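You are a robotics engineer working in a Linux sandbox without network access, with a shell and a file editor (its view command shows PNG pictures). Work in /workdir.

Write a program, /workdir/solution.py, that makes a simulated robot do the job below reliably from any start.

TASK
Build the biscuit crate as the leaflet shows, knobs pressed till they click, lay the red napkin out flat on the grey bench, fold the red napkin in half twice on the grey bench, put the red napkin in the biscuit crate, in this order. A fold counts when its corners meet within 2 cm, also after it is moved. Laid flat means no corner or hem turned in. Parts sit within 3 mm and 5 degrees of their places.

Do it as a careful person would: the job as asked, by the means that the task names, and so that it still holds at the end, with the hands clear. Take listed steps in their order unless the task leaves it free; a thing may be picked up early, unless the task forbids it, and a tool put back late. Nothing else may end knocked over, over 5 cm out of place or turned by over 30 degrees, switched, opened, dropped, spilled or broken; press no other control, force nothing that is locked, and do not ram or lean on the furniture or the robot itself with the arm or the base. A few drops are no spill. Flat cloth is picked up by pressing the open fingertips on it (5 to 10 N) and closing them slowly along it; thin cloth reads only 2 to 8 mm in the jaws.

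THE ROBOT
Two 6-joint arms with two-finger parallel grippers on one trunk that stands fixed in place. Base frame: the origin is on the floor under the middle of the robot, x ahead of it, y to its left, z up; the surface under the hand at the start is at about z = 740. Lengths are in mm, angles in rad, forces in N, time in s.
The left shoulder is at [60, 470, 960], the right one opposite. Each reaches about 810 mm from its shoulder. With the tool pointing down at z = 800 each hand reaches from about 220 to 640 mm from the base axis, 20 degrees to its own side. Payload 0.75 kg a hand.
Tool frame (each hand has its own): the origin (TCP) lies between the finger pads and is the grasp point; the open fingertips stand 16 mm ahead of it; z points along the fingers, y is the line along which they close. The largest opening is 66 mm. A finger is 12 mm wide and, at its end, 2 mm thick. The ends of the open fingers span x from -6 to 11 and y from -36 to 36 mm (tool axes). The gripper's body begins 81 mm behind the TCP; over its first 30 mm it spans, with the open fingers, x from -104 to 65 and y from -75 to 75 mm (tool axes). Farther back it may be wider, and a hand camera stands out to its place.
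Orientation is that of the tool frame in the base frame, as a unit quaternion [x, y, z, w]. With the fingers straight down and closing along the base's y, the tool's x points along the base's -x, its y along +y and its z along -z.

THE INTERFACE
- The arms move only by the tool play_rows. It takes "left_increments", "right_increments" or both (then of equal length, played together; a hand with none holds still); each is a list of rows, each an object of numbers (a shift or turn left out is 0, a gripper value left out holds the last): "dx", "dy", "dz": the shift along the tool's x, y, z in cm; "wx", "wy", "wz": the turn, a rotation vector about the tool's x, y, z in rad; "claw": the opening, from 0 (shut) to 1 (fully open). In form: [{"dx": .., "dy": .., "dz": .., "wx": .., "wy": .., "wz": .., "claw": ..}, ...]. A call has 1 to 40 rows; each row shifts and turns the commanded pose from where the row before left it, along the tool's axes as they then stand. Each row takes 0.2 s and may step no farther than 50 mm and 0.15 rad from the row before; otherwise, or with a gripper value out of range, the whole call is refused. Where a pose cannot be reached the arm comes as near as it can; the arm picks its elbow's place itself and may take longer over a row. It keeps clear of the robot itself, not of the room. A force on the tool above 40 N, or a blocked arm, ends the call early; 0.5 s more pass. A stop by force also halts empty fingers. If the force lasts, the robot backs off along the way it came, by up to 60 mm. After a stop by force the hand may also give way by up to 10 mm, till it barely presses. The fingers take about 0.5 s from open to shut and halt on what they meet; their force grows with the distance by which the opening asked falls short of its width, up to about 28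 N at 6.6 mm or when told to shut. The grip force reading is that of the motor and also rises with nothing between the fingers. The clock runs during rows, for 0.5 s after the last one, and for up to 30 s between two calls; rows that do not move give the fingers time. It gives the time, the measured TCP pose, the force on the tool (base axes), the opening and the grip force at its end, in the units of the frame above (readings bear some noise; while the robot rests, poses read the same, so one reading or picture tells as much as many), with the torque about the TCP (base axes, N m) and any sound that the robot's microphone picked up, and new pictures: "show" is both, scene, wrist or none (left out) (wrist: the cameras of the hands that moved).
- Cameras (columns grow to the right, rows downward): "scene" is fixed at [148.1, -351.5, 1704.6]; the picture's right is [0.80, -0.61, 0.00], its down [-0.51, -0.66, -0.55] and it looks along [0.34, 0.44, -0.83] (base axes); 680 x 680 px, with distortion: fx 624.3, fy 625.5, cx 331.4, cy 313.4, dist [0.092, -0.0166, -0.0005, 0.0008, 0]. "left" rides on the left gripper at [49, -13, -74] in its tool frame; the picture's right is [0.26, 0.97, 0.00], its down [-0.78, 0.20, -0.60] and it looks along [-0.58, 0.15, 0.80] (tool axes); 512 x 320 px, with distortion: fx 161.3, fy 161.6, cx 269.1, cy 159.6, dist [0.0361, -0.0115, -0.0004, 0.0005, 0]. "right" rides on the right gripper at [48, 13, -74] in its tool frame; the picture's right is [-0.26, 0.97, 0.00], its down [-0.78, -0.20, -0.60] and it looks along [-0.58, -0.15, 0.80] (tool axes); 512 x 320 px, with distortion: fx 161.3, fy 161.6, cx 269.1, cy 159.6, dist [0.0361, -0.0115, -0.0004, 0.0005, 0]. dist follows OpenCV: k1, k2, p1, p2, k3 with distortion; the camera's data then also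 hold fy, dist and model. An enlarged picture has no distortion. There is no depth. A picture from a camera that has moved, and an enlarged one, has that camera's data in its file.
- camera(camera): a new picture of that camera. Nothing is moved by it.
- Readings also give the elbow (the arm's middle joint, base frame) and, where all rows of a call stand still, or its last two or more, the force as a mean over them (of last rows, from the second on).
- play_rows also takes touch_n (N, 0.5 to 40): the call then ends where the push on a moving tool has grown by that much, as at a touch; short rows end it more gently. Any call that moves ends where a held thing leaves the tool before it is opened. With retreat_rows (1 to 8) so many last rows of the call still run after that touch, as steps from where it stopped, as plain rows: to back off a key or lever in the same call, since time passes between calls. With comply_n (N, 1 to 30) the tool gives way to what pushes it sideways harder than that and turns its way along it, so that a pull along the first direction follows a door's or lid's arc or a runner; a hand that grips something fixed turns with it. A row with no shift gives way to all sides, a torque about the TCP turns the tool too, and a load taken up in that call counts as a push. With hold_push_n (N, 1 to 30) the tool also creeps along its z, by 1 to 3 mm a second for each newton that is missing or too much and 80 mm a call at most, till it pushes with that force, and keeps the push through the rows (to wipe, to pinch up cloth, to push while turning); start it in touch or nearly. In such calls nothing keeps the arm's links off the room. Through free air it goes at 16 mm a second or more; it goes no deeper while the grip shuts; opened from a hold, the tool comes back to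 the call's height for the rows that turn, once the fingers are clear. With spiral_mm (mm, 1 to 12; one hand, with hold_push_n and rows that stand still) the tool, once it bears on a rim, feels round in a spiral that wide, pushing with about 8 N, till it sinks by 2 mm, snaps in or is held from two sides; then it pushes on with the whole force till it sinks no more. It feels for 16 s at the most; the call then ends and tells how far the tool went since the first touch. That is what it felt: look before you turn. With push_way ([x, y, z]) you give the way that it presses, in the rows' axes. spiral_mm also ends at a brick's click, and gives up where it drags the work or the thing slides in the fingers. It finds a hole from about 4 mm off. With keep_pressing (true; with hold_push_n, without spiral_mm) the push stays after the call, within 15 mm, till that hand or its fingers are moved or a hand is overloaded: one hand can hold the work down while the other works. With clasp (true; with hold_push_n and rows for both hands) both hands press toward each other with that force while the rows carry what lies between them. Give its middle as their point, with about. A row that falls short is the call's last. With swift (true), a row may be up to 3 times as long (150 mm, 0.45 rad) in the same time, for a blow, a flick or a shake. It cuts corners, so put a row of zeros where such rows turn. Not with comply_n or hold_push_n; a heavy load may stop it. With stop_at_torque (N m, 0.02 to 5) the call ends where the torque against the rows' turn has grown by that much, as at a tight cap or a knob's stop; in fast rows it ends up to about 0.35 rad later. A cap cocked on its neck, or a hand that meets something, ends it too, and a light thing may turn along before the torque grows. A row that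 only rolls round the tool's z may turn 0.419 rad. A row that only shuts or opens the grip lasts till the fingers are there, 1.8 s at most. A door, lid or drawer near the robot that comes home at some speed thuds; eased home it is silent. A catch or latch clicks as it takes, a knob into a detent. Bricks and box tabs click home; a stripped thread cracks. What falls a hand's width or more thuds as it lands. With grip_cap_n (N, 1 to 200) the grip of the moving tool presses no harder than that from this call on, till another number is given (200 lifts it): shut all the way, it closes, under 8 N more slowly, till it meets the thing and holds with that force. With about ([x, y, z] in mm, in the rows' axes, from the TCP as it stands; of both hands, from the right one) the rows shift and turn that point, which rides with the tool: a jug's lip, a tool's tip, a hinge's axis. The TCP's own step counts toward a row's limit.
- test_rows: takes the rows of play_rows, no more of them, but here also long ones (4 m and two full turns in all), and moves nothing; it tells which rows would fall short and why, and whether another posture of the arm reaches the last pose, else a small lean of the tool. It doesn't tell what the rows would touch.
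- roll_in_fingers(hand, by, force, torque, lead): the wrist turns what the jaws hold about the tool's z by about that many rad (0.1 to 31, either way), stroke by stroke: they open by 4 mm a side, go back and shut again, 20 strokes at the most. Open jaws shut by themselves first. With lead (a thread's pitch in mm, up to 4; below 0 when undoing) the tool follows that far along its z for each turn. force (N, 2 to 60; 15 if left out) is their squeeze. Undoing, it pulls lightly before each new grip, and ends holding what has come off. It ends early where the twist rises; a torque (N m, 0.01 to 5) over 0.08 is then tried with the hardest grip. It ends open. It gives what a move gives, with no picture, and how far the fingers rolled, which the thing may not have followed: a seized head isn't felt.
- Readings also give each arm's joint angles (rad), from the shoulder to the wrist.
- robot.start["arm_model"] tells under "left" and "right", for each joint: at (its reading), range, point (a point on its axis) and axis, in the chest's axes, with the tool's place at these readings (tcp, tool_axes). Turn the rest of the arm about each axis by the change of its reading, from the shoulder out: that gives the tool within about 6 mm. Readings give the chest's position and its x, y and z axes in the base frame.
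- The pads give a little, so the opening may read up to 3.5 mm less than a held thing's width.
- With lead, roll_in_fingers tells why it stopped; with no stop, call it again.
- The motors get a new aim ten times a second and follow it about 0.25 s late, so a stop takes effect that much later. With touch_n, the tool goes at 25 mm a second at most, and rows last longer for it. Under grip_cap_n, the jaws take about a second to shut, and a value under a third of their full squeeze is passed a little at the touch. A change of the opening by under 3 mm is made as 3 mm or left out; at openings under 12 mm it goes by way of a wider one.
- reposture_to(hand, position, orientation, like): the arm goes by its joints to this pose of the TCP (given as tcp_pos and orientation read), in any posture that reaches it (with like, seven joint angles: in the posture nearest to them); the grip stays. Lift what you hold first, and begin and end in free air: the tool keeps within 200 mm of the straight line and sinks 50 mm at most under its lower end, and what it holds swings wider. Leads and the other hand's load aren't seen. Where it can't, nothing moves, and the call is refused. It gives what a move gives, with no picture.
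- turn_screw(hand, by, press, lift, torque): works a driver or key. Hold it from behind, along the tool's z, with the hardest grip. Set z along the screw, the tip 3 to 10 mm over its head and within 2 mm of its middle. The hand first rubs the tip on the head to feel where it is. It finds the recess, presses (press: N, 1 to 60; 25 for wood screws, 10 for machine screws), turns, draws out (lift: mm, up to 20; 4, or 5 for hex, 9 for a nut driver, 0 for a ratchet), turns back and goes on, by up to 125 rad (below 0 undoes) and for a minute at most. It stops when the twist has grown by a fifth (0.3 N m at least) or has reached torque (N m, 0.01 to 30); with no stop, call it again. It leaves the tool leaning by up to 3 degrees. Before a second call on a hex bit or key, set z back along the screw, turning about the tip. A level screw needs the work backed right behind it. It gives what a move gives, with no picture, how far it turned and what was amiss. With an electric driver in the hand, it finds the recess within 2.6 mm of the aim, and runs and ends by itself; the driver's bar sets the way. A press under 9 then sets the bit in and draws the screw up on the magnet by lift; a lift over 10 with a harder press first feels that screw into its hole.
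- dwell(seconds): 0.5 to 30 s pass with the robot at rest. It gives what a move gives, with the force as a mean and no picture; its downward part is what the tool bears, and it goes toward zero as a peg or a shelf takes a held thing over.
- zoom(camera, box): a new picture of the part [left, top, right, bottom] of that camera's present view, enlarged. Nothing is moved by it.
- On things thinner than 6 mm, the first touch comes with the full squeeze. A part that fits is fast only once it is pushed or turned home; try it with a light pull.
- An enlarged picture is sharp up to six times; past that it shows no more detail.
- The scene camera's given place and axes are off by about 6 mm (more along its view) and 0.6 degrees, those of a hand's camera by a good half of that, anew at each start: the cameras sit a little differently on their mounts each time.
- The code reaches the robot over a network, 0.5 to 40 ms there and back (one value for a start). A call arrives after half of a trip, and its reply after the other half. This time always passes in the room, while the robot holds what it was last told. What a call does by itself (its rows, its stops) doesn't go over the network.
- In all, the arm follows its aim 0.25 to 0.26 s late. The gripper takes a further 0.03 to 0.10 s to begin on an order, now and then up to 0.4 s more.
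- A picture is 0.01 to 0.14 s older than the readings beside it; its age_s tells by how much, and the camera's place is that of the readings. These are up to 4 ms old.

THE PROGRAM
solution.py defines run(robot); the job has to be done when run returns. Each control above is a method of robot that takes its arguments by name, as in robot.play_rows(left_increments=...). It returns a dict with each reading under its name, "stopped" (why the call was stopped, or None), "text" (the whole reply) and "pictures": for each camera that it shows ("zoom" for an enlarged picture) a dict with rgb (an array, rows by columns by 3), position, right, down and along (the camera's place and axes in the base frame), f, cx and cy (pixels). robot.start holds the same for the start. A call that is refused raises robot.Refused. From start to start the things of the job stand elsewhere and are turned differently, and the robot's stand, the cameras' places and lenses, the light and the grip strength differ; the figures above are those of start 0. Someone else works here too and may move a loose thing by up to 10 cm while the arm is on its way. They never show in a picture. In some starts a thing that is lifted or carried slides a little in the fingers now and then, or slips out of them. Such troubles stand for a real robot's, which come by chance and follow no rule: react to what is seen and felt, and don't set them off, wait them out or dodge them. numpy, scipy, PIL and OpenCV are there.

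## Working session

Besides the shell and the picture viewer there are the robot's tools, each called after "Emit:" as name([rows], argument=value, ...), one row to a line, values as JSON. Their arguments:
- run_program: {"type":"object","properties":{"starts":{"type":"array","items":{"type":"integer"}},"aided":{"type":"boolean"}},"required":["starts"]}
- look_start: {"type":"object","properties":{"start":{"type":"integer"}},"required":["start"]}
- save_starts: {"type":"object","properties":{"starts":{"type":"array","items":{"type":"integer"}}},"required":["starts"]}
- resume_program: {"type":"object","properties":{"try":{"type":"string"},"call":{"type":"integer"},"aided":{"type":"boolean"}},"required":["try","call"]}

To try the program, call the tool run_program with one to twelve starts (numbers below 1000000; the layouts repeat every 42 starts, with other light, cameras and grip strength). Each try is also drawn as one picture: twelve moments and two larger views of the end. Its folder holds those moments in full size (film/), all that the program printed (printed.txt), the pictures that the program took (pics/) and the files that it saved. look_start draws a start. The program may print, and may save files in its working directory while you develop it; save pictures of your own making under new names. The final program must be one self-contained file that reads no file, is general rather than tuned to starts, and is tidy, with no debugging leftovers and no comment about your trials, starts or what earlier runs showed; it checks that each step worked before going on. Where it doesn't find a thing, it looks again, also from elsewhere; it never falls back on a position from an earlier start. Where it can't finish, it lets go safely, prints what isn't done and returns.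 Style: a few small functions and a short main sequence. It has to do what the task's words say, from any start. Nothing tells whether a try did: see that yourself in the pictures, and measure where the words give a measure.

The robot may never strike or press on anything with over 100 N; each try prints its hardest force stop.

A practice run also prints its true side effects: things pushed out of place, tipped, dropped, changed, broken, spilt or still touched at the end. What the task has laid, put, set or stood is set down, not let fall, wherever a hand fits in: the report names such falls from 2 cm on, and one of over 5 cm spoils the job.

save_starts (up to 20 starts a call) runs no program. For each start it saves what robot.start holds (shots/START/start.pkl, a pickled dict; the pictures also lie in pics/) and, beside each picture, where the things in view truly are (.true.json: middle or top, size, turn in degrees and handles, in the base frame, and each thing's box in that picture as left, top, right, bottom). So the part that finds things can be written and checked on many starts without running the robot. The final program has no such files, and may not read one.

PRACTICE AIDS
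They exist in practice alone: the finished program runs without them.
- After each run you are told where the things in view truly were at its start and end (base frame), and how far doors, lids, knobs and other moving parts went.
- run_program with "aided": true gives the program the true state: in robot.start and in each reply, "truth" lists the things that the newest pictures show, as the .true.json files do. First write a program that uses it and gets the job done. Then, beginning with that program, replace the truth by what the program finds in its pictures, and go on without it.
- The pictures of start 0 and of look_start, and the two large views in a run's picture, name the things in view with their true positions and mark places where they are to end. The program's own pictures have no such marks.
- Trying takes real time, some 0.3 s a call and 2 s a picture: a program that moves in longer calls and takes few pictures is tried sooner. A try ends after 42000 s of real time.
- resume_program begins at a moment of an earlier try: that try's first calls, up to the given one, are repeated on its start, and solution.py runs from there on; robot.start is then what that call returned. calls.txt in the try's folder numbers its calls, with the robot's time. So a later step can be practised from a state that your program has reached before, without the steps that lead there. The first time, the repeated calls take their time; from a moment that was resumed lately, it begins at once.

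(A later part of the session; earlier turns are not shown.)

Emit:
run_program(starts=[138,139,140,141,142,143,144,145,146,147,148,149], aided=true)

```text
start 138: the program crashed; ended at 480 s after 433 calls; force stops 0; side effects: none; picture: runs/174_start138/film.png
truly, at the start (base frame, mm): crate base middle [414.0, 117.0, 779.0], turned -93.0 degrees; green fir side middle [499.0, 408.0, 773.0], turned -5.0 degrees; red star side middle [496.0, 373.0, 773.0], turned -5.0 degrees; cream arched side middle [493.0, 338.0, 784.0], turned -5.0 degrees; green fir side middle [490.0, 303.0, 773.0], turned -5.0 degrees; handle rail middle [507.0, 488.0, 781.0], turned -5.0 degrees; handle rail middle [503.0, 446.0, 781.0], turned -5.0 degrees; red corner knob middle [275.0, 500.0, 751.0], turned -144.0 degrees; red corner knob middle [355.0, 409.0, 759.0], turned -101.0 degrees; red corner knob middle [279.0, 346.0, 751.0], turned 164.0 degrees; red corner knob middle [286.0, 292.0, 751.0], turned 69.0 degrees; red napkin middle [432.0, -273.0, 758.0], its own corners [[386.0, -296.0, 741.0], [393.0, -211.0, 791.0], [382.0, -202.0, 776.0], [509.0, -367.0, 741.0]], 25% lying open; grey bench top [645.0, 30.0, 740.0], turned 90.0 degrees; biscuit crate top [414.0, 117.0, 749.0], turned -93.0 degrees; crate parts board middle [473.0, 395.0, 750.0], turned -95.0 degrees
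truly, at the end (base frame, mm): crate base middle [409.0, 69.0, 779.0], turned -92.0 degrees; green fir side middle [404.0, -46.0, 775.0], turned 178.0 degrees; red star side middle [294.0, 73.0, 775.0], turned -92.0 degrees; cream arched side middle [524.0, 64.0, 786.0], turned 88.0 degrees; green fir side middle [414.0, 184.0, 775.0], turned -2.0 degrees; handle rail middle [404.0, -46.0, 822.0], turned 178.0 degrees; handle rail middle [414.0, 183.0, 822.0], turned -2.0 degrees; red corner knob middle [275.0, 500.0, 751.0], turned -144.0 degrees; red corner knob middle [355.0, 409.0, 759.0], turned -101.0 degrees; red corner knob middle [528.0, 179.0, 824.0], turned 80.0 degrees; red corner knob middle [286.0, 292.0, 751.0], turned 69.0 degrees; red napkin middle [645.0, -353.0, 755.0], its own corners [[571.0, -256.0, 741.0], [605.0, -275.0, 741.0], [642.0, -293.0, 742.0], [626.0, -450.0, 788.0]], 20% lying open; grey bench top [645.0, 30.0, 740.0], turned 90.0 degrees; biscuit crate top [409.0, 69.0, 749.0], turned -92.0 degrees; crate parts board middle [473.0, 395.0, 750.0], turned -95.0 degrees; biscuit crate leaflet middle [819.0, 27.0, 873.0], turned -90.0 degrees
Traceback (most recent call last):
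  File "solution.py", line 2697, in run
    build_crate(cell)
    ~~~~~~~~~~~^^^^^^
  File "solution.py", line 2672, in build_crate
    persist(cell, fit_knobs, 3)
    ~~~~~~~^^^^^^^^^^^^^^^^^^^^
  File "solution.py", line 2650, in persist
    return step(cell)
  File "solution.py", line 1544, in fit_knobs
    press_home(cell, cell.unpressed)
    ~~~~~~~~~~^^^^^^^^^^^^^^^^^^^^^^
  File "solution.py", line 1478, in press_home
    seen, clicked = press_knob(cell, knob)
                    ~~~~~~~~~~^^^^^^^^^^^^
  File "solution.py", line 1441, in press_knob
    log('press plan', cost, arm.side, pose[:3, 2], pose[:3, 1])
                      ^^^^
NameError: name 'cost' is not defined

start 139: the program crashed; ended at 497 s after 448 calls; force stops 0; side effects: none; picture: runs/174_start139/film.png
truly, at the start (base frame, mm): crate base middle [464.0, 87.0, 779.0], turned -101.0 degrees; green fir side middle [499.0, 437.0, 773.0], turned 0.0 degrees; red star side middle [499.0, 402.0, 773.0], turned 0.0 degrees; cream arched side middle [499.0, 367.0, 784.0], turned 0.0 degrees; green fir side middle [499.0, 332.0, 773.0], turned 0.0 degrees; handle rail middle [498.0, 518.0, 781.0], turned 0.0 degrees; handle rail middle [499.0, 475.0, 781.0], turned 0.0 degrees; red corner knob middle [295.0, 506.0, 751.0], turned -63.0 degrees; red corner knob middle [282.0, 429.0, 751.0], turned -5.0 degrees; red corner knob middle [377.0, 285.0, 751.0], turned -68.0 degrees; red corner knob middle [286.0, 331.0, 751.0], turned 159.0 degrees; red napkin middle [483.0, -229.0, 757.0], its own corners [[442.0, -255.0, 740.0], [388.0, -229.0, 757.0], [435.0, -199.0, 771.0], [572.0, -304.0, 741.0]], 25% lying open; grey bench top [645.0, 30.0, 740.0], turned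 90.0 degrees; biscuit crate top [464.0, 87.0, 749.0], turned -101.0 degrees; crate parts board middle [474.0, 422.0, 750.0], turned -90.0 degrees
truly, at the end (base frame, mm): crate base middle [407.0, 73.0, 779.0], turned -91.0 degrees; green fir side middle [405.0, -42.0, 775.0], turned 179.0 degrees; red star side middle [292.0, 75.0, 775.0], turned -91.0 degrees; cream arched side middle [522.0, 72.0, 786.0], turned 89.0 degrees; green fir side middle [410.0, 188.0, 775.0], turned -1.0 degrees; handle rail middle [405.0, -42.0, 822.0], turned 179.0 degrees; handle rail middle [409.0, 188.0, 822.0], turned -1.0 degrees; red corner knob middle [295.0, 506.0, 751.0], turned -63.0 degrees; red corner knob middle [282.0, 429.0, 751.0], turned -5.0 degrees; red corner knob middle [377.0, 285.0, 751.0], turned -68.0 degrees; red corner knob middle [294.0, 190.0, 824.0], turned 122.0 degrees; red napkin middle [647.0, -373.0, 755.0], its own corners [[619.0, -297.0, 741.0], [612.0, -304.0, 761.0], [585.0, -407.0, 741.0], [696.0, -339.0, 741.0]], 22% lying open; grey bench top [645.0, 30.0, 740.0], turned 90.0 degrees; biscuit crate top [407.0, 73.0, 749.0], turned -91.0 degrees; crate parts board middle [473.0, 422.0, 750.0], turned -90.0 degrees
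Traceback (most recent call last):
  File "solution.py", line 2697, in run
    build_crate(cell)
    ~~~~~~~~~~~^^^^^^
  File "solution.py", line 2672, in build_crate
    persist(cell, fit_knobs, 3)
    ~~~~~~~^^^^^^^^^^^^^^^^^^^^
  File "solution.py", line 2650, in persist
    return step(cell)
  File "solution.py", line 1544, in fit_knobs
    press_home(cell, cell.unpressed)
    ~~~~~~~~~~^^^^^^^^^^^^^^^^^^^^^^
  File "solution.py", line 1478, in press_home
    seen, clicked = press_knob(cell, knob)
                    ~~~~~~~~~~^^^^^^^^^^^^
  File "solution.py", line 1441, in press_knob
    log('press plan', cost, arm.side, pose[:3, 2], pose[:3, 1])
                      ^^^^
NameError: name 'cost' is not defined

start 140: the program crashed; ended at 526 s after 469 calls; force stops 0; side effects: none; picture: runs/174_start140/film.png
truly, at the start (base frame, mm): crate base middle [452.0, 79.0, 779.0], turned -91.0 degrees; green fir side middle [490.0, 416.0, 773.0], turned -2.0 degrees; red star side middle [489.0, 381.0, 773.0], turned -2.0 degrees; cream arched side middle [488.0, 346.0, 784.0], turned -2.0 degrees; green fir side middle [487.0, 311.0, 773.0], turned -2.0 degrees; handle rail middle [493.0, 497.0, 781.0], turned -2.0 degrees; handle rail middle [491.0, 454.0, 781.0], turned -2.0 degrees; red corner knob middle [327.0, 534.0, 754.0], turned 70.0 degrees; red corner knob middle [331.0, 336.0, 759.0], turned -90.0 degrees; red corner knob middle [349.0, 376.0, 759.0], turned -148.0 degrees; red corner knob middle [274.0, 390.0, 751.0], turned -146.0 degrees; red napkin middle [435.0, -220.0, 755.0], its own corners [[391.0, -259.0, 740.0], [336.0, -199.0, 741.0], [387.0, -98.0, 741.0], [567.0, -285.0, 741.0]], 36% lying open; grey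 bench top [645.0, 30.0, 740.0], turned 90.0 degrees; biscuit crate top [452.0, 79.0, 749.0], turned -91.0 degrees; crate parts board middle [465.0, 401.0, 750.0], turned -92.0 degrees
truly, at the end (base frame, mm): crate base middle [402.0, 78.0, 779.0], turned -90.0 degrees; green fir side middle [402.0, -37.0, 775.0], turned 180.0 degrees; red star side middle [288.0, 78.0, 775.0], turned -90.0 degrees; cream arched side middle [518.0, 78.0, 786.0], turned 90.0 degrees; green fir side middle [403.0, 193.0, 775.0], turned 0.0 degrees; handle rail middle [402.0, -36.0, 822.0], turned 180.0 degrees; handle rail middle [403.0, 193.0, 822.0], turned 0.0 degrees; red corner knob middle [327.0, 534.0, 754.0], turned 70.0 degrees; red corner knob middle [330.0, 337.0, 759.0], turned -90.0 degrees; red corner knob middle [349.0, 377.0, 759.0], turned -148.0 degrees; red corner knob middle [288.0, 193.0, 824.0], turned -97.0 degrees; red napkin middle [660.0, -368.0, 757.0], its own corners [[634.0, -269.0, 741.0], [685.0, -319.0, 741.0], [627.0, -407.0, 777.0], [757.0, -313.0, 759.0]], 25% lying open; grey bench top [645.0, 30.0, 740.0], turned 90.0 degrees; biscuit crate top [402.0, 78.0, 749.0], turned -90.0 degrees; crate parts board middle [464.0, 401.0, 750.0], turned -92.0 degrees
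Traceback (most recent call last):
  File "solution.py", line 2697, in run
    build_crate(cell)
    ~~~~~~~~~~~^^^^^^
  File "solution.py", line 2672, in build_crate
    persist(cell, fit_knobs, 3)
    ~~~~~~~^^^^^^^^^^^^^^^^^^^^
  File "solution.py", line 2650, in persist
    return step(cell)
  File "solution.py", line 1544, in fit_knobs
    press_home(cell, cell.unpressed)
    ~~~~~~~~~~^^^^^^^^^^^^^^^^^^^^^^
  File "solution.py", line 1478, in press_home
    seen, clicked = press_knob(cell, knob)
                    ~~~~~~~~~~^^^^^^^^^^^^
  File "solution.py", line 1441, in press_knob
    log('press plan', cost, arm.side, pose[:3, 2], pose[:3, 1])
                      ^^^^
NameError: name 'cost' is not defined

start 141: the program crashed; ended at 445 s after 399 calls; force stops 0; side effects: none; picture: runs/174_start141/film.png
truly, at the start (base frame, mm): crate base middle [454.0, 101.0, 779.0], turned -78.0 degrees; green fir side middle [491.0, 403.0, 773.0], turned 1.0 degrees; red star side middle [492.0, 368.0, 773.0], turned 1.0 degrees; cream arched side middle [492.0, 333.0, 784.0], turned 1.0 degrees; green fir side middle [492.0, 298.0, 773.0], turned 1.0 degrees; handle rail middle [491.0, 484.0, 781.0], turned 1.0 degrees; handle rail middle [491.0, 441.0, 781.0], turned 1.0 degrees; red corner knob middle [291.0, 499.0, 751.0], turned -162.0 degrees; red corner knob middle [326.0, 414.0, 762.0], turned -89.0 degrees; red corner knob middle [327.0, 360.0, 762.0], turned -89.0 degrees; red corner knob middle [343.0, 290.0, 759.0], turned 4.0 degrees; red napkin middle [439.0, -211.0, 755.0], its own corners [[395.0, -247.0, 741.0], [337.0, -183.0, 744.0], [445.0, -80.0, 741.0], [540.0, -299.0, 741.0]], 36% lying open; grey bench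 top [645.0, 30.0, 740.0], turned 90.0 degrees; biscuit crate top [454.0, 101.0, 749.0], turned -78.0 degrees; crate parts board middle [467.0, 388.0, 750.0], turned -89.0 degrees
truly, at the end (base frame, mm): crate base middle [397.0, 67.0, 779.0], turned -93.0 degrees; green fir side middle [391.0, -49.0, 775.0], turned 177.0 degrees; red star side middle [282.0, 72.0, 775.0], turned -93.0 degrees; cream arched side middle [512.0, 60.0, 786.0], turned 87.0 degrees; green fir side middle [404.0, 181.0, 775.0], turned -3.0 degrees; handle rail middle [391.0, -49.0, 822.0], turned 177.0 degrees; handle rail middle [404.0, 182.0, 822.0], turned -3.0 degrees; red corner knob middle [290.0, 499.0, 751.0], turned -168.0 degrees; red corner knob middle [289.0, 187.0, 824.0], turned -125.0 degrees; red corner knob middle [326.0, 359.0, 762.0], turned -89.0 degrees; red corner knob middle [342.0, 290.0, 759.0], turned 4.0 degrees; red napkin middle [651.0, -349.0, 751.0], its own corners [[598.0, -302.0, 744.0], [646.0, -218.0, 743.0], [679.0, -286.0, 741.0], [653.0, -423.0, 774.0]], 31% lying open; grey bench top [645.0, 30.0, 740.0], turned 90.0 degrees; biscuit crate top [397.0, 67.0, 749.0], turned -93.0 degrees; crate parts board middle [466.0, 388.0, 750.0], turned -89.0 degrees
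Traceback (most recent call last):
  File "solution.py", line 2697, in run
    build_crate(cell)
    ~~~~~~~~~~~^^^^^^
  File "solution.py", line 2672, in build_crate
    persist(cell, fit_knobs, 3)
    ~~~~~~~^^^^^^^^^^^^^^^^^^^^
  File "solution.py", line 2650, in persist
    return step(cell)
  File "solution.py", line 1544, in fit_knobs
    press_home(cell, cell.unpressed)
    ~~~~~~~~~~^^^^^^^^^^^^^^^^^^^^^^
  File "solution.py", line 1478, in press_home
    seen, clicked = press_knob(cell, knob)
                    ~~~~~~~~~~^^^^^^^^^^^^
  File "solution.py", line 1441, in press_knob
    log('press plan', cost, arm.side, pose[:3, 2], pose[:3, 1])
                      ^^^^
NameError: name 'cost' is not defined

start 142: the program crashed; ended at 507 s after 439 calls; force stops 0; side effects: none; picture: runs/174_start142/film.png
truly, at the start (base frame, mm): crate base middle [457.0, 93.0, 779.0], turned -81.0 degrees; green fir side middle [475.0, 405.0, 773.0], turned 0.0 degrees; red star side middle [475.0, 370.0, 773.0], turned 0.0 degrees; cream arched side middle [475.0, 335.0, 784.0], turned 0.0 degrees; green fir side middle [475.0, 300.0, 773.0], turned 0.0 degrees; handle rail middle [475.0, 486.0, 781.0], turned 0.0 degrees; handle rail middle [475.0, 443.0, 781.0], turned 0.0 degrees; red corner knob middle [265.0, 424.0, 751.0], turned -172.0 degrees; red corner knob middle [291.0, 516.0, 751.0], turned -15.0 degrees; red corner knob middle [339.0, 390.0, 759.0], turned -54.0 degrees; red corner knob middle [300.0, 259.0, 754.0], turned -113.0 degrees; red napkin middle [443.0, -265.0, 761.0], its own corners [[398.0, -285.0, 741.0], [368.0, -265.0, 769.0], [448.0, -151.0, 741.0], [533.0, -303.0, 741.0]], 29% lying open; grey bench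 top [645.0, 30.0, 740.0], turned 90.0 degrees; biscuit crate top [457.0, 93.0, 749.0], turned -81.0 degrees; crate parts board middle [450.0, 390.0, 750.0], turned -90.0 degrees
truly, at the end (base frame, mm): crate base middle [399.0, 67.0, 779.0], turned -93.0 degrees; green fir side middle [393.0, -49.0, 775.0], turned 177.0 degrees; red star side middle [284.0, 71.0, 775.0], turned -93.0 degrees; cream arched side middle [514.0, 61.0, 786.0], turned 87.0 degrees; green fir side middle [406.0, 181.0, 775.0], turned -3.0 degrees; handle rail middle [393.0, -48.0, 822.0], turned 177.0 degrees; handle rail middle [405.0, 181.0, 822.0], turned -3.0 degrees; red corner knob middle [265.0, 424.0, 751.0], turned -172.0 degrees; red corner knob middle [519.0, 176.0, 824.0], turned 132.0 degrees; red corner knob middle [339.0, 391.0, 759.0], turned -44.0 degrees; red corner knob middle [359.0, 246.0, 754.0], turned -112.0 degrees; red napkin middle [657.0, -337.0, 763.0], its own corners [[597.0, -234.0, 741.0], [699.0, -275.0, 742.0], [599.0, -449.0, 752.0], [593.0, -350.0, 741.0]], 22% lying open; grey bench top [645.0, 30.0, 740.0], turned 90.0 degrees; biscuit crate top [399.0, 67.0, 749.0], turned -93.0 degrees; crate parts board middle [450.0, 390.0, 750.0], turned -90.0 degrees; biscuit crate leaflet middle [781.0, 131.0, 873.0], turned -99.0 degrees
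Traceback (most recent call last):
  File "solution.py", line 2697, in run
    build_crate(cell)
    ~~~~~~~~~~~^^^^^^
  File "solution.py", line 2672, in build_crate
    persist(cell, fit_knobs, 3)
    ~~~~~~~^^^^^^^^^^^^^^^^^^^^
  File "solution.py", line 2650, in persist
    return step(cell)
  File "solution.py", line 1544, in fit_knobs
    press_home(cell, cell.unpressed)
    ~~~~~~~~~~^^^^^^^^^^^^^^^^^^^^^^
  File "solution.py", line 1478, in press_home
    seen, clicked = press_knob(cell, knob)
                    ~~~~~~~~~~^^^^^^^^^^^^
  File "solution.py", line 1441, in press_knob
    log('press plan', cost, arm.side, pose[:3, 2], pose[:3, 1])
                      ^^^^
NameError: name 'cost' is not defined

start 143: the program crashed; ended at 467 s after 420 calls; force stops 0; side effects: none; picture: runs/174_start143/film.png
truly, at the start (base frame, mm): crate base middle [476.0, 106.0, 779.0], turned -83.0 degrees; green fir side middle [475.0, 405.0, 773.0], turned 0.0 degrees; red star side middle [475.0, 370.0, 773.0], turned 0.0 degrees; cream arched side middle [475.0, 335.0, 784.0], turned 0.0 degrees; green fir side middle [475.0, 300.0, 773.0], turned 0.0 degrees; handle rail middle [475.0, 486.0, 781.0], turned 0.0 degrees; handle rail middle [475.0, 443.0, 781.0], turned 0.0 degrees; red corner knob middle [310.0, 324.0, 759.0], turned -47.0 degrees; red corner knob middle [304.0, 263.0, 751.0], turned -62.0 degrees; red corner knob middle [273.0, 356.0, 751.0], turned -155.0 degrees; red corner knob middle [270.0, 420.0, 751.0], turned 171.0 degrees; red napkin middle [434.0, -215.0, 756.0], its own corners [[388.0, -244.0, 741.0], [343.0, -169.0, 750.0], [408.0, -83.0, 741.0], [542.0, -309.0, 741.0]], 35% lying open; grey bench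 top [645.0, 30.0, 740.0], turned 90.0 degrees; biscuit crate top [476.0, 106.0, 749.0], turned -83.0 degrees; crate parts board middle [450.0, 390.0, 750.0], turned -90.0 degrees
truly, at the end (base frame, mm): crate base middle [408.0, 68.0, 779.0], turned -90.0 degrees; green fir side middle [408.0, -48.0, 775.0], turned -180.0 degrees; red star side middle [293.0, 67.0, 775.0], turned -90.0 degrees; cream arched side middle [523.0, 67.0, 786.0], turned 90.0 degrees; green fir side middle [408.0, 182.0, 775.0], turned 0.0 degrees; handle rail middle [407.0, -48.0, 822.0], turned -180.0 degrees; handle rail middle [408.0, 182.0, 822.0], turned 0.0 degrees; red corner knob middle [310.0, 324.0, 759.0], turned -47.0 degrees; red corner knob middle [304.0, 263.0, 751.0], turned -62.0 degrees; red corner knob middle [273.0, 356.0, 751.0], turned -155.0 degrees; red corner knob middle [293.0, -47.0, 824.0], turned 167.0 degrees; red napkin middle [644.0, -333.0, 755.0], its own corners [[651.0, -324.0, 741.0], [694.0, -197.0, 743.0], [617.0, -373.0, 741.0], [665.0, -431.0, 752.0]], 30% lying open; grey bench top [645.0, 30.0, 740.0], turned 90.0 degrees; biscuit crate top [408.0, 68.0, 749.0], turned -90.0 degrees; biscuit crate leaflet middle [808.0, 107.0, 873.0], turned -95.0 degrees
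Traceback (most recent call last):
  File "solution.py", line 2697, in run
    build_crate(cell)
    ~~~~~~~~~~~^^^^^^
  File "solution.py", line 2672, in build_crate
    persist(cell, fit_knobs, 3)
    ~~~~~~~^^^^^^^^^^^^^^^^^^^^
  File "solution.py", line 2650, in persist
    return step(cell)
  File "solution.py", line 1544, in fit_knobs
    press_home(cell, cell.unpressed)
    ~~~~~~~~~~^^^^^^^^^^^^^^^^^^^^^^
  File "solution.py", line 1478, in press_home
    seen, clicked = press_knob(cell, knob)
                    ~~~~~~~~~~^^^^^^^^^^^^
  File "solution.py", line 1441, in press_knob
    log('press plan', cost, arm.side, pose[:3, 2], pose[:3, 1])
                      ^^^^
NameError: name 'cost' is not defined

start 144: the program crashed; ended at 441 s after 392 calls; force stops 0; side effects: none; picture: runs/174_start144/film.png
truly, at the start (base frame, mm): crate base middle [475.0, 60.0, 779.0], turned -89.0 degrees; green fir side middle [482.0, 411.0, 773.0], turned 6.0 degrees; red star side middle [486.0, 376.0, 773.0], turned 6.0 degrees; cream arched side middle [490.0, 341.0, 784.0], turned 6.0 degrees; green fir side middle [493.0, 307.0, 773.0], turned 6.0 degrees; handle rail middle [474.0, 491.0, 781.0], turned 6.0 degrees; handle rail middle [478.0, 449.0, 781.0], turned 6.0 degrees; red corner knob middle [297.0, 482.0, 759.0], turned -33.0 degrees; red corner knob middle [266.0, 440.0, 751.0], turned -53.0 degrees; red corner knob middle [308.0, 364.0, 759.0], turned 156.0 degrees; red corner knob middle [284.0, 276.0, 751.0], turned 171.0 degrees; red napkin middle [444.0, -237.0, 755.0], its own corners [[398.0, -277.0, 741.0], [349.0, -212.0, 741.0], [450.0, -147.0, 741.0], [531.0, -289.0, 741.0]], 32% lying open; grey bench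 top [645.0, 30.0, 740.0], turned 90.0 degrees; biscuit crate top [475.0, 60.0, 749.0], turned -89.0 degrees; crate parts board middle [459.0, 393.0, 750.0], turned -84.0 degrees
truly, at the end (base frame, mm): crate base middle [405.0, 75.0, 779.0], turned -92.0 degrees; green fir side middle [401.0, -40.0, 775.0], turned 178.0 degrees; red star side middle [290.0, 77.0, 775.0], turned -92.0 degrees; cream arched side middle [520.0, 70.0, 786.0], turned 88.0 degrees; green fir side middle [409.0, 189.0, 775.0], turned -2.0 degrees; handle rail middle [402.0, -41.0, 822.0], turned 178.0 degrees; handle rail middle [408.0, 190.0, 822.0], turned -1.0 degrees; red corner knob middle [297.0, 482.0, 759.0], turned -33.0 degrees; red corner knob middle [266.0, 440.0, 751.0], turned -53.0 degrees; red corner knob middle [308.0, 364.0, 759.0], turned 156.0 degrees; red corner knob middle [293.0, 193.0, 824.0], turned 120.0 degrees; red napkin middle [635.0, -314.0, 755.0], its own corners [[631.0, -346.0, 741.0], [649.0, -166.0, 742.0], [639.0, -352.0, 741.0], [644.0, -435.0, 741.0]], 30% lying open; grey bench top [645.0, 30.0, 740.0], turned 90.0 degrees; biscuit crate top [405.0, 75.0, 749.0], turned -92.0 degrees; crate parts board middle [459.0, 393.0, 750.0], turned -84.0 degrees
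Traceback (most recent call last):
  File "solution.py", line 2697, in run
    build_crate(cell)
    ~~~~~~~~~~~^^^^^^
  File "solution.py", line 2672, in build_crate
    persist(cell, fit_knobs, 3)
    ~~~~~~~^^^^^^^^^^^^^^^^^^^^
  File "solution.py", line 2650, in persist
    return step(cell)
  File "solution.py", line 1544, in fit_knobs
    press_home(cell, cell.unpressed)
    ~~~~~~~~~~^^^^^^^^^^^^^^^^^^^^^^
  File "solution.py", line 1478, in press_home
    seen, clicked = press_knob(cell, knob)
                    ~~~~~~~~~~^^^^^^^^^^^^
  File "solution.py", line 1441, in press_knob
    log('press plan', cost, arm.side, pose[:3, 2], pose[:3, 1])
                      ^^^^
NameError: name 'cost' is not defined

start 145: the program ran to its end; ended at 443 s after 387 calls; force stops 2, the hardest at 60 N; side effects: none; picture: runs/174_start145/film.png
truly, at the start (base frame, mm): crate base middle [437.0, 102.0, 779.0], turned -106.0 degrees; green fir side middle [475.0, 405.0, 773.0], turned 0.0 degrees; red star side middle [475.0, 370.0, 773.0], turned 0.0 degrees; cream arched side middle [475.0, 335.0, 784.0], turned 0.0 degrees; green fir side middle [475.0, 300.0, 773.0], turned 0.0 degrees; handle rail middle [475.0, 486.0, 781.0], turned 0.0 degrees; handle rail middle [475.0, 443.0, 781.0], turned 0.0 degrees; red corner knob middle [299.0, 479.0, 759.0], turned -13.0 degrees; red corner knob middle [260.0, 425.0, 751.0], turned 164.0 degrees; red corner knob middle [310.0, 363.0, 762.0], turned -90.0 degrees; red corner knob middle [254.0, 346.0, 750.0], turned -25.0 degrees; red napkin middle [420.0, -253.0, 758.0], its own corners [[373.0, -277.0, 741.0], [326.0, -197.0, 741.0], [430.0, -178.0, 741.0], [474.0, -373.0, 742.0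]], 29% lying open; grey bench top [645.0, 30.0, 740.0], turned 90.0 degrees; biscuit crate top [437.0, 102.0, 749.0], turned -106.0 degrees; crate parts board middle [450.0, 390.0, 750.0], turned -90.0 degrees
truly, at the end (base frame, mm): crate base middle [402.0, 72.0, 779.0], turned -92.0 degrees; green fir side middle [475.0, 405.0, 773.0], turned 0.0 degrees; red star side middle [289.0, 74.0, 816.0], turned -91.0 degrees; cream arched side middle [517.0, 68.0, 786.0], turned 88.0 degrees; green fir side middle [475.0, 300.0, 773.0], turned 0.0 degrees; handle rail middle [475.0, 486.0, 781.0], turned 0.0 degrees; handle rail middle [475.0, 443.0, 781.0], turned 0.0 degrees; red corner knob middle [299.0, 479.0, 759.0], turned -13.0 degrees; red corner knob middle [260.0, 425.0, 751.0], turned 164.0 degrees; red corner knob middle [310.0, 363.0, 762.0], turned -90.0 degrees; red corner knob middle [254.0, 346.0, 750.0], turned -25.0 degrees; red napkin middle [632.0, -341.0, 754.0], its own corners [[611.0, -296.0, 742.0], [624.0, -239.0, 741.0], [678.0, -310.0, 741.0], [618.0, -428.0, 748.0]], 23% lying open; grey bench top [645.0, 30.0, 740.0], turned 90.0 degrees; biscuit crate top [402.0, 72.0, 749.0], turned -92.0 degrees; crate parts board middle [450.0, 390.0, 750.0], turned -90.0 degrees
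Not done: a part has slipped out of the fingers.

start 146: the program crashed; ended at 450 s after 416 calls; force stops 0; side effects: none; picture: runs/174_start146/film.png
truly, at the start (base frame, mm): crate base middle [462.0, 97.0, 779.0], turned -90.0 degrees; green fir side middle [472.0, 402.0, 773.0], turned 0.0 degrees; red star side middle [472.0, 367.0, 773.0], turned 0.0 degrees; cream arched side middle [472.0, 332.0, 784.0], turned 0.0 degrees; green fir side middle [473.0, 297.0, 773.0], turned 0.0 degrees; handle rail middle [472.0, 483.0, 781.0], turned 0.0 degrees; handle rail middle [472.0, 440.0, 781.0], turned 0.0 degrees; red corner knob middle [309.0, 520.0, 751.0], turned 24.0 degrees; red corner knob middle [291.0, 257.0, 751.0], turned -85.0 degrees; red corner knob middle [277.0, 328.0, 754.0], turned -136.0 degrees; red corner knob middle [335.0, 393.0, 759.0], turned 11.0 degrees; red napkin middle [483.0, -229.0, 757.0], its own corners [[442.0, -255.0, 740.0], [388.0, -229.0, 757.0], [435.0, -199.0, 771.0], [572.0, -304.0, 741.0]], 25% lying open; grey bench top [645.0, 30.0, 740.0], turned 90.0 degrees; biscuit crate top [462.0, 97.0, 749.0], turned -90.0 degrees; crate parts board middle [447.0, 387.0, 750.0], turned -90.0 degrees
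truly, at the end (base frame, mm): crate base middle [405.0, 82.0, 779.0], turned -90.0 degrees; green fir side middle [406.0, -34.0, 775.0], turned -180.0 degrees; red star side middle [291.0, 80.0, 775.0], turned -90.0 degrees; cream arched side middle [520.0, 81.0, 786.0], turned 90.0 degrees; green fir side middle [404.0, 197.0, 775.0], turned 0.0 degrees; handle rail middle [405.0, -33.0, 822.0], turned -180.0 degrees; handle rail middle [405.0, 196.0, 822.0], turned 0.0 degrees; red corner knob middle [520.0, 197.0, 824.0], turned 37.0 degrees; red corner knob middle [291.0, 257.0, 751.0], turned -85.0 degrees; red corner knob middle [277.0, 328.0, 754.0], turned -136.0 degrees; red corner knob middle [335.0, 393.0, 759.0], turned 11.0 degrees; red napkin middle [630.0, -363.0, 759.0], its own corners [[645.0, -282.0, 741.0], [615.0, -310.0, 767.0], [601.0, -419.0, 741.0], [689.0, -350.0, 741.0]], 23% lying open; grey bench top [645.0, 30.0, 740.0], turned 90.0 degrees; biscuit crate top [405.0, 82.0, 749.0], turned -90.0 degrees; crate parts board middle [447.0, 387.0, 750.0], turned -90.0 degrees; biscuit crate leaflet middle [809.0, 49.0, 873.0], turned -87.0 degrees
Traceback (most recent call last):
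  File "solution.py", line 2697, in run
    build_crate(cell)
    ~~~~~~~~~~~^^^^^^
  File "solution.py", line 2672, in build_crate
    persist(cell, fit_knobs, 3)
    ~~~~~~~^^^^^^^^^^^^^^^^^^^^
  File "solution.py", line 2650, in persist
    return step(cell)
  File "solution.py", line 1544, in fit_knobs
    press_home(cell, cell.unpressed)
    ~~~~~~~~~~^^^^^^^^^^^^^^^^^^^^^^
  File "solution.py", line 1478, in press_home
    seen, clicked = press_knob(cell, knob)
                    ~~~~~~~~~~^^^^^^^^^^^^
  File "solution.py", line 1441, in press_knob
    log('press plan', cost, arm.side, pose[:3, 2], pose[:3, 1])
                      ^^^^
NameError: name 'cost' is not defined

start 147: the program crashed; ended at 468 s after 424 calls; force stops 0; side effects: none; picture: runs/174_start147/film.png
truly, at the start (base frame, mm): crate base middle [463.0, 107.0, 779.0], turned -102.0 degrees; green fir side middle [498.0, 417.0, 773.0], turned -3.0 degrees; red star side middle [496.0, 382.0, 773.0], turned -3.0 degrees; cream arched side middle [494.0, 347.0, 784.0], turned -3.0 degrees; green fir side middle [493.0, 312.0, 773.0], turned -3.0 degrees; handle rail middle [501.0, 498.0, 781.0], turned -3.0 degrees; handle rail middle [499.0, 455.0, 781.0], turned -3.0 degrees; red corner knob middle [276.0, 482.0, 751.0], turned -126.0 degrees; red corner knob middle [333.0, 436.0, 762.0], turned -93.0 degrees; red corner knob middle [345.0, 508.0, 759.0], turned 115.0 degrees; red corner knob middle [343.0, 376.0, 759.0], turned 171.0 degrees; red napkin middle [435.0, -221.0, 761.0], its own corners [[392.0, -250.0, 741.0], [340.0, -194.0, 741.0], [408.0, -153.0, 749.0], [516.0, -311.0, 741.0]], 23% lying open; grey bench top [645.0, 30.0, 740.0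], turned 90.0 degrees; biscuit crate top [463.0, 107.0, 749.0], turned -102.0 degrees; crate parts board middle [472.0, 403.0, 750.0], turned -93.0 degrees
truly, at the end (base frame, mm): crate base middle [405.0, 82.0, 779.0], turned -91.0 degrees; green fir side middle [403.0, -34.0, 775.0], turned 179.0 degrees; red star side middle [290.0, 82.0, 775.0], turned -91.0 degrees; cream arched side middle [520.0, 80.0, 786.0], turned 89.0 degrees; green fir side middle [407.0, 196.0, 775.0], turned -1.0 degrees; handle rail middle [403.0, -33.0, 822.0], turned 179.0 degrees; handle rail middle [406.0, 197.0, 822.0], turned -1.0 degrees; red corner knob middle [276.0, 482.0, 751.0], turned -126.0 degrees; red corner knob middle [291.0, 198.0, 824.0], turned -127.0 degrees; red corner knob middle [345.0, 508.0, 759.0], turned 115.0 degrees; red corner knob middle [342.0, 376.0, 759.0], turned 171.0 degrees; red napkin middle [656.0, -291.0, 756.0], its own corners [[656.0, -333.0, 740.0], [700.0, -162.0, 743.0], [632.0, -327.0, 742.0], [657.0, -460.0, 741.0]], 30% lying open; grey bench top [645.0, 30.0, 740.0], turned 90.0 degrees; biscuit crate top [405.0, 82.0, 749.0], turned -91.0 degrees; crate parts board middle [471.0, 403.0, 750.0], turned -93.0 degrees
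Traceback (most recent call last):
  File "solution.py", line 2697, in run
    build_crate(cell)
    ~~~~~~~~~~~^^^^^^
  File "solution.py", line 2672, in build_crate
    persist(cell, fit_knobs, 3)
    ~~~~~~~^^^^^^^^^^^^^^^^^^^^
  File "solution.py", line 2650, in persist
    return step(cell)
  File "solution.py", line 1544, in fit_knobs
    press_home(cell, cell.unpressed)
    ~~~~~~~~~~^^^^^^^^^^^^^^^^^^^^^^
  File "solution.py", line 1478, in press_home
    seen, clicked = press_knob(cell, knob)
                    ~~~~~~~~~~^^^^^^^^^^^^
  File "solution.py", line 1441, in press_knob
    log('press plan', cost, arm.side, pose[:3, 2], pose[:3, 1])
                      ^^^^
NameError: name 'cost' is not defined

start 148: the program crashed; ended at 528 s after 453 calls; force stops 0; side effects: none; picture: runs/174_start148/film.png
truly, at the start (base frame, mm): crate base middle [481.0, 47.0, 779.0], turned -86.0 degrees; green fir side middle [477.0, 427.0, 773.0], turned -2.0 degrees; red star side middle [476.0, 392.0, 773.0], turned -2.0 degrees; cream arched side middle [475.0, 357.0, 784.0], turned -2.0 degrees; green fir side middle [474.0, 322.0, 773.0], turned -2.0 degrees; handle rail middle [480.0, 508.0, 781.0], turned -2.0 degrees; handle rail middle [479.0, 465.0, 781.0], turned -2.0 degrees; red corner knob middle [341.0, 517.0, 759.0], turned 17.0 degrees; red corner knob middle [282.0, 369.0, 753.0], turned 142.0 degrees; red corner knob middle [333.0, 344.0, 759.0], turned 16.0 degrees; red corner knob middle [309.0, 257.0, 751.0], turned -137.0 degrees; red napkin middle [483.0, -229.0, 757.0], its own corners [[442.0, -255.0, 740.0], [388.0, -229.0, 757.0], [435.0, -199.0, 771.0], [572.0, -304.0, 741.0]], 25% lying open; grey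 bench top [645.0, 30.0, 740.0], turned 90.0 degrees; crate parts board middle [452.0, 413.0, 750.0], turned -92.0 degrees
truly, at the end (base frame, mm): crate base middle [403.0, 72.0, 779.0], turned -91.0 degrees; green fir side middle [399.0, -43.0, 775.0], turned 179.0 degrees; red star side middle [288.0, 74.0, 775.0], turned -91.0 degrees; cream arched side middle [518.0, 69.0, 786.0], turned 89.0 degrees; green fir side middle [405.0, 187.0, 775.0], turned -1.0 degrees; handle rail middle [400.0, -43.0, 822.0], turned 179.0 degrees; handle rail middle [406.0, 187.0, 822.0], turned -1.0 degrees; red corner knob middle [341.0, 517.0, 759.0], turned 17.0 degrees; red corner knob middle [282.0, 369.0, 753.0], turned 142.0 degrees; red corner knob middle [515.0, -45.0, 824.0], turned 91.0 degrees; red corner knob middle [309.0, 257.0, 751.0], turned -137.0 degrees; red napkin middle [637.0, -356.0, 754.0], its own corners [[589.0, -331.0, 741.0], [648.0, -278.0, 741.0], [592.0, -301.0, 743.0], [610.0, -452.0, 741.0]], 23% lying open; grey bench top [645.0, 30.0, 740.0], turned 90.0 degrees; biscuit crate top [403.0, 72.0, 749.0], turned -91.0 degrees; biscuit crate leaflet middle [813.0, 97.0, 873.0], turned -88.0 degrees
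Traceback (most recent call last):
  File "solution.py", line 2697, in run
    build_crate(cell)
    ~~~~~~~~~~~^^^^^^
  File "solution.py", line 2672, in build_crate
    persist(cell, fit_knobs, 3)
    ~~~~~~~^^^^^^^^^^^^^^^^^^^^
  File "solution.py", line 2650, in persist
    return step(cell)
  File "solution.py", line 1544, in fit_knobs
    press_home(cell, cell.unpressed)
    ~~~~~~~~~~^^^^^^^^^^^^^^^^^^^^^^
  File "solution.py", line 1478, in press_home
    seen, clicked = press_knob(cell, knob)
                    ~~~~~~~~~~^^^^^^^^^^^^
  File "solution.py", line 1441, in press_knob
    log('press plan', cost, arm.side, pose[:3, 2], pose[:3, 1])
                      ^^^^
NameError: name 'cost' is not defined

start 149: the program crashed; ended at 493 s after 435 calls; force stops 1, the hardest at 44 N; side effects: none; picture: runs/174_start149/film.png
truly, at the start (base frame, mm): crate base middle [407.0, 86.0, 779.0], turned -82.0 degrees; green fir side middle [479.0, 426.0, 773.0], turned 2.0 degrees; red star side middle [480.0, 391.0, 773.0], turned 2.0 degrees; cream arched side middle [481.0, 356.0, 784.0], turned 2.0 degrees; green fir side middle [482.0, 321.0, 773.0], turned 2.0 degrees; handle rail middle [476.0, 507.0, 781.0], turned 2.0 degrees; handle rail middle [477.0, 464.0, 781.0], turned 2.0 degrees; red corner knob middle [332.0, 494.0, 759.0], turned -10.0 degrees; red corner knob middle [261.0, 403.0, 751.0], turned 144.0 degrees; red corner knob middle [315.0, 378.0, 762.0], turned -88.0 degrees; red corner knob middle [330.0, 319.0, 759.0], turned -163.0 degrees; red napkin middle [483.0, -229.0, 757.0], its own corners [[442.0, -255.0, 740.0], [388.0, -229.0, 757.0], [435.0, -199.0, 771.0], [572.0, -304.0, 741.0]], 25%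 lying open; grey bench top [645.0, 30.0, 740.0], turned 90.0 degrees; biscuit crate top [407.0, 86.0, 749.0], turned -82.0 degrees; crate parts board middle [454.0, 410.0, 750.0], turned -88.0 degrees
truly, at the end (base frame, mm): crate base middle [403.0, 63.0, 779.0], turned -93.0 degrees; green fir side middle [396.0, -52.0, 775.0], turned 177.0 degrees; red star side middle [288.0, 69.0, 775.0], turned -93.0 degrees; cream arched side middle [518.0, 57.0, 786.0], turned 87.0 degrees; green fir side middle [411.0, 177.0, 775.0], turned -3.0 degrees; handle rail middle [397.0, -52.0, 822.0], turned 177.0 degrees; handle rail middle [410.0, 178.0, 822.0], turned -3.0 degrees; red corner knob middle [331.0, 494.0, 759.0], turned -11.0 degrees; red corner knob middle [261.0, 403.0, 751.0], turned 144.0 degrees; red corner knob middle [295.0, 185.0, 824.0], turned -120.0 degrees; red corner knob middle [329.0, 319.0, 759.0], turned -165.0 degrees; red napkin middle [647.0, -341.0, 754.0], its own corners [[616.0, -222.0, 741.0], [696.0, -367.0, 741.0], [582.0, -382.0, 748.0], [676.0, -330.0, 741.0]], 26% lying open; grey bench top [645.0, 30.0, 740.0], turned 90.0 degrees; biscuit crate top [403.0, 63.0, 749.0], turned -93.0 degrees; crate parts board middle [453.0, 410.0, 750.0], turned -88.0 degrees
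Traceback (most recent call last):
  File "solution.py", line 2697, in run
    build_crate(cell)
    ~~~~~~~~~~~^^^^^^
  File "solution.py", line 2672, in build_crate
    persist(cell, fit_knobs, 3)
    ~~~~~~~^^^^^^^^^^^^^^^^^^^^
  File "solution.py", line 2650, in persist
    return step(cell)
  File "solution.py", line 1544, in fit_knobs
    press_home(cell, cell.unpressed)
    ~~~~~~~~~~^^^^^^^^^^^^^^^^^^^^^^
  File "solution.py", line 1478, in press_home
    seen, clicked = press_knob(cell, knob)
                    ~~~~~~~~~~^^^^^^^^^^^^
  File "solution.py", line 1441, in press_knob
    log('press plan', cost, arm.side, pose[:3, 2], pose[:3, 1])
                      ^^^^
NameError: name 'cost' is not defined
```

```bash
cd /workdir && cp tmp/final_keep.py solution.py && grep -n "^PATIENCE" solution.py && wc -l solution.py
```

```text
751:PATIENCE = 15000.0                       # seconds after which nothing is begun anew
2581 solution.py
```

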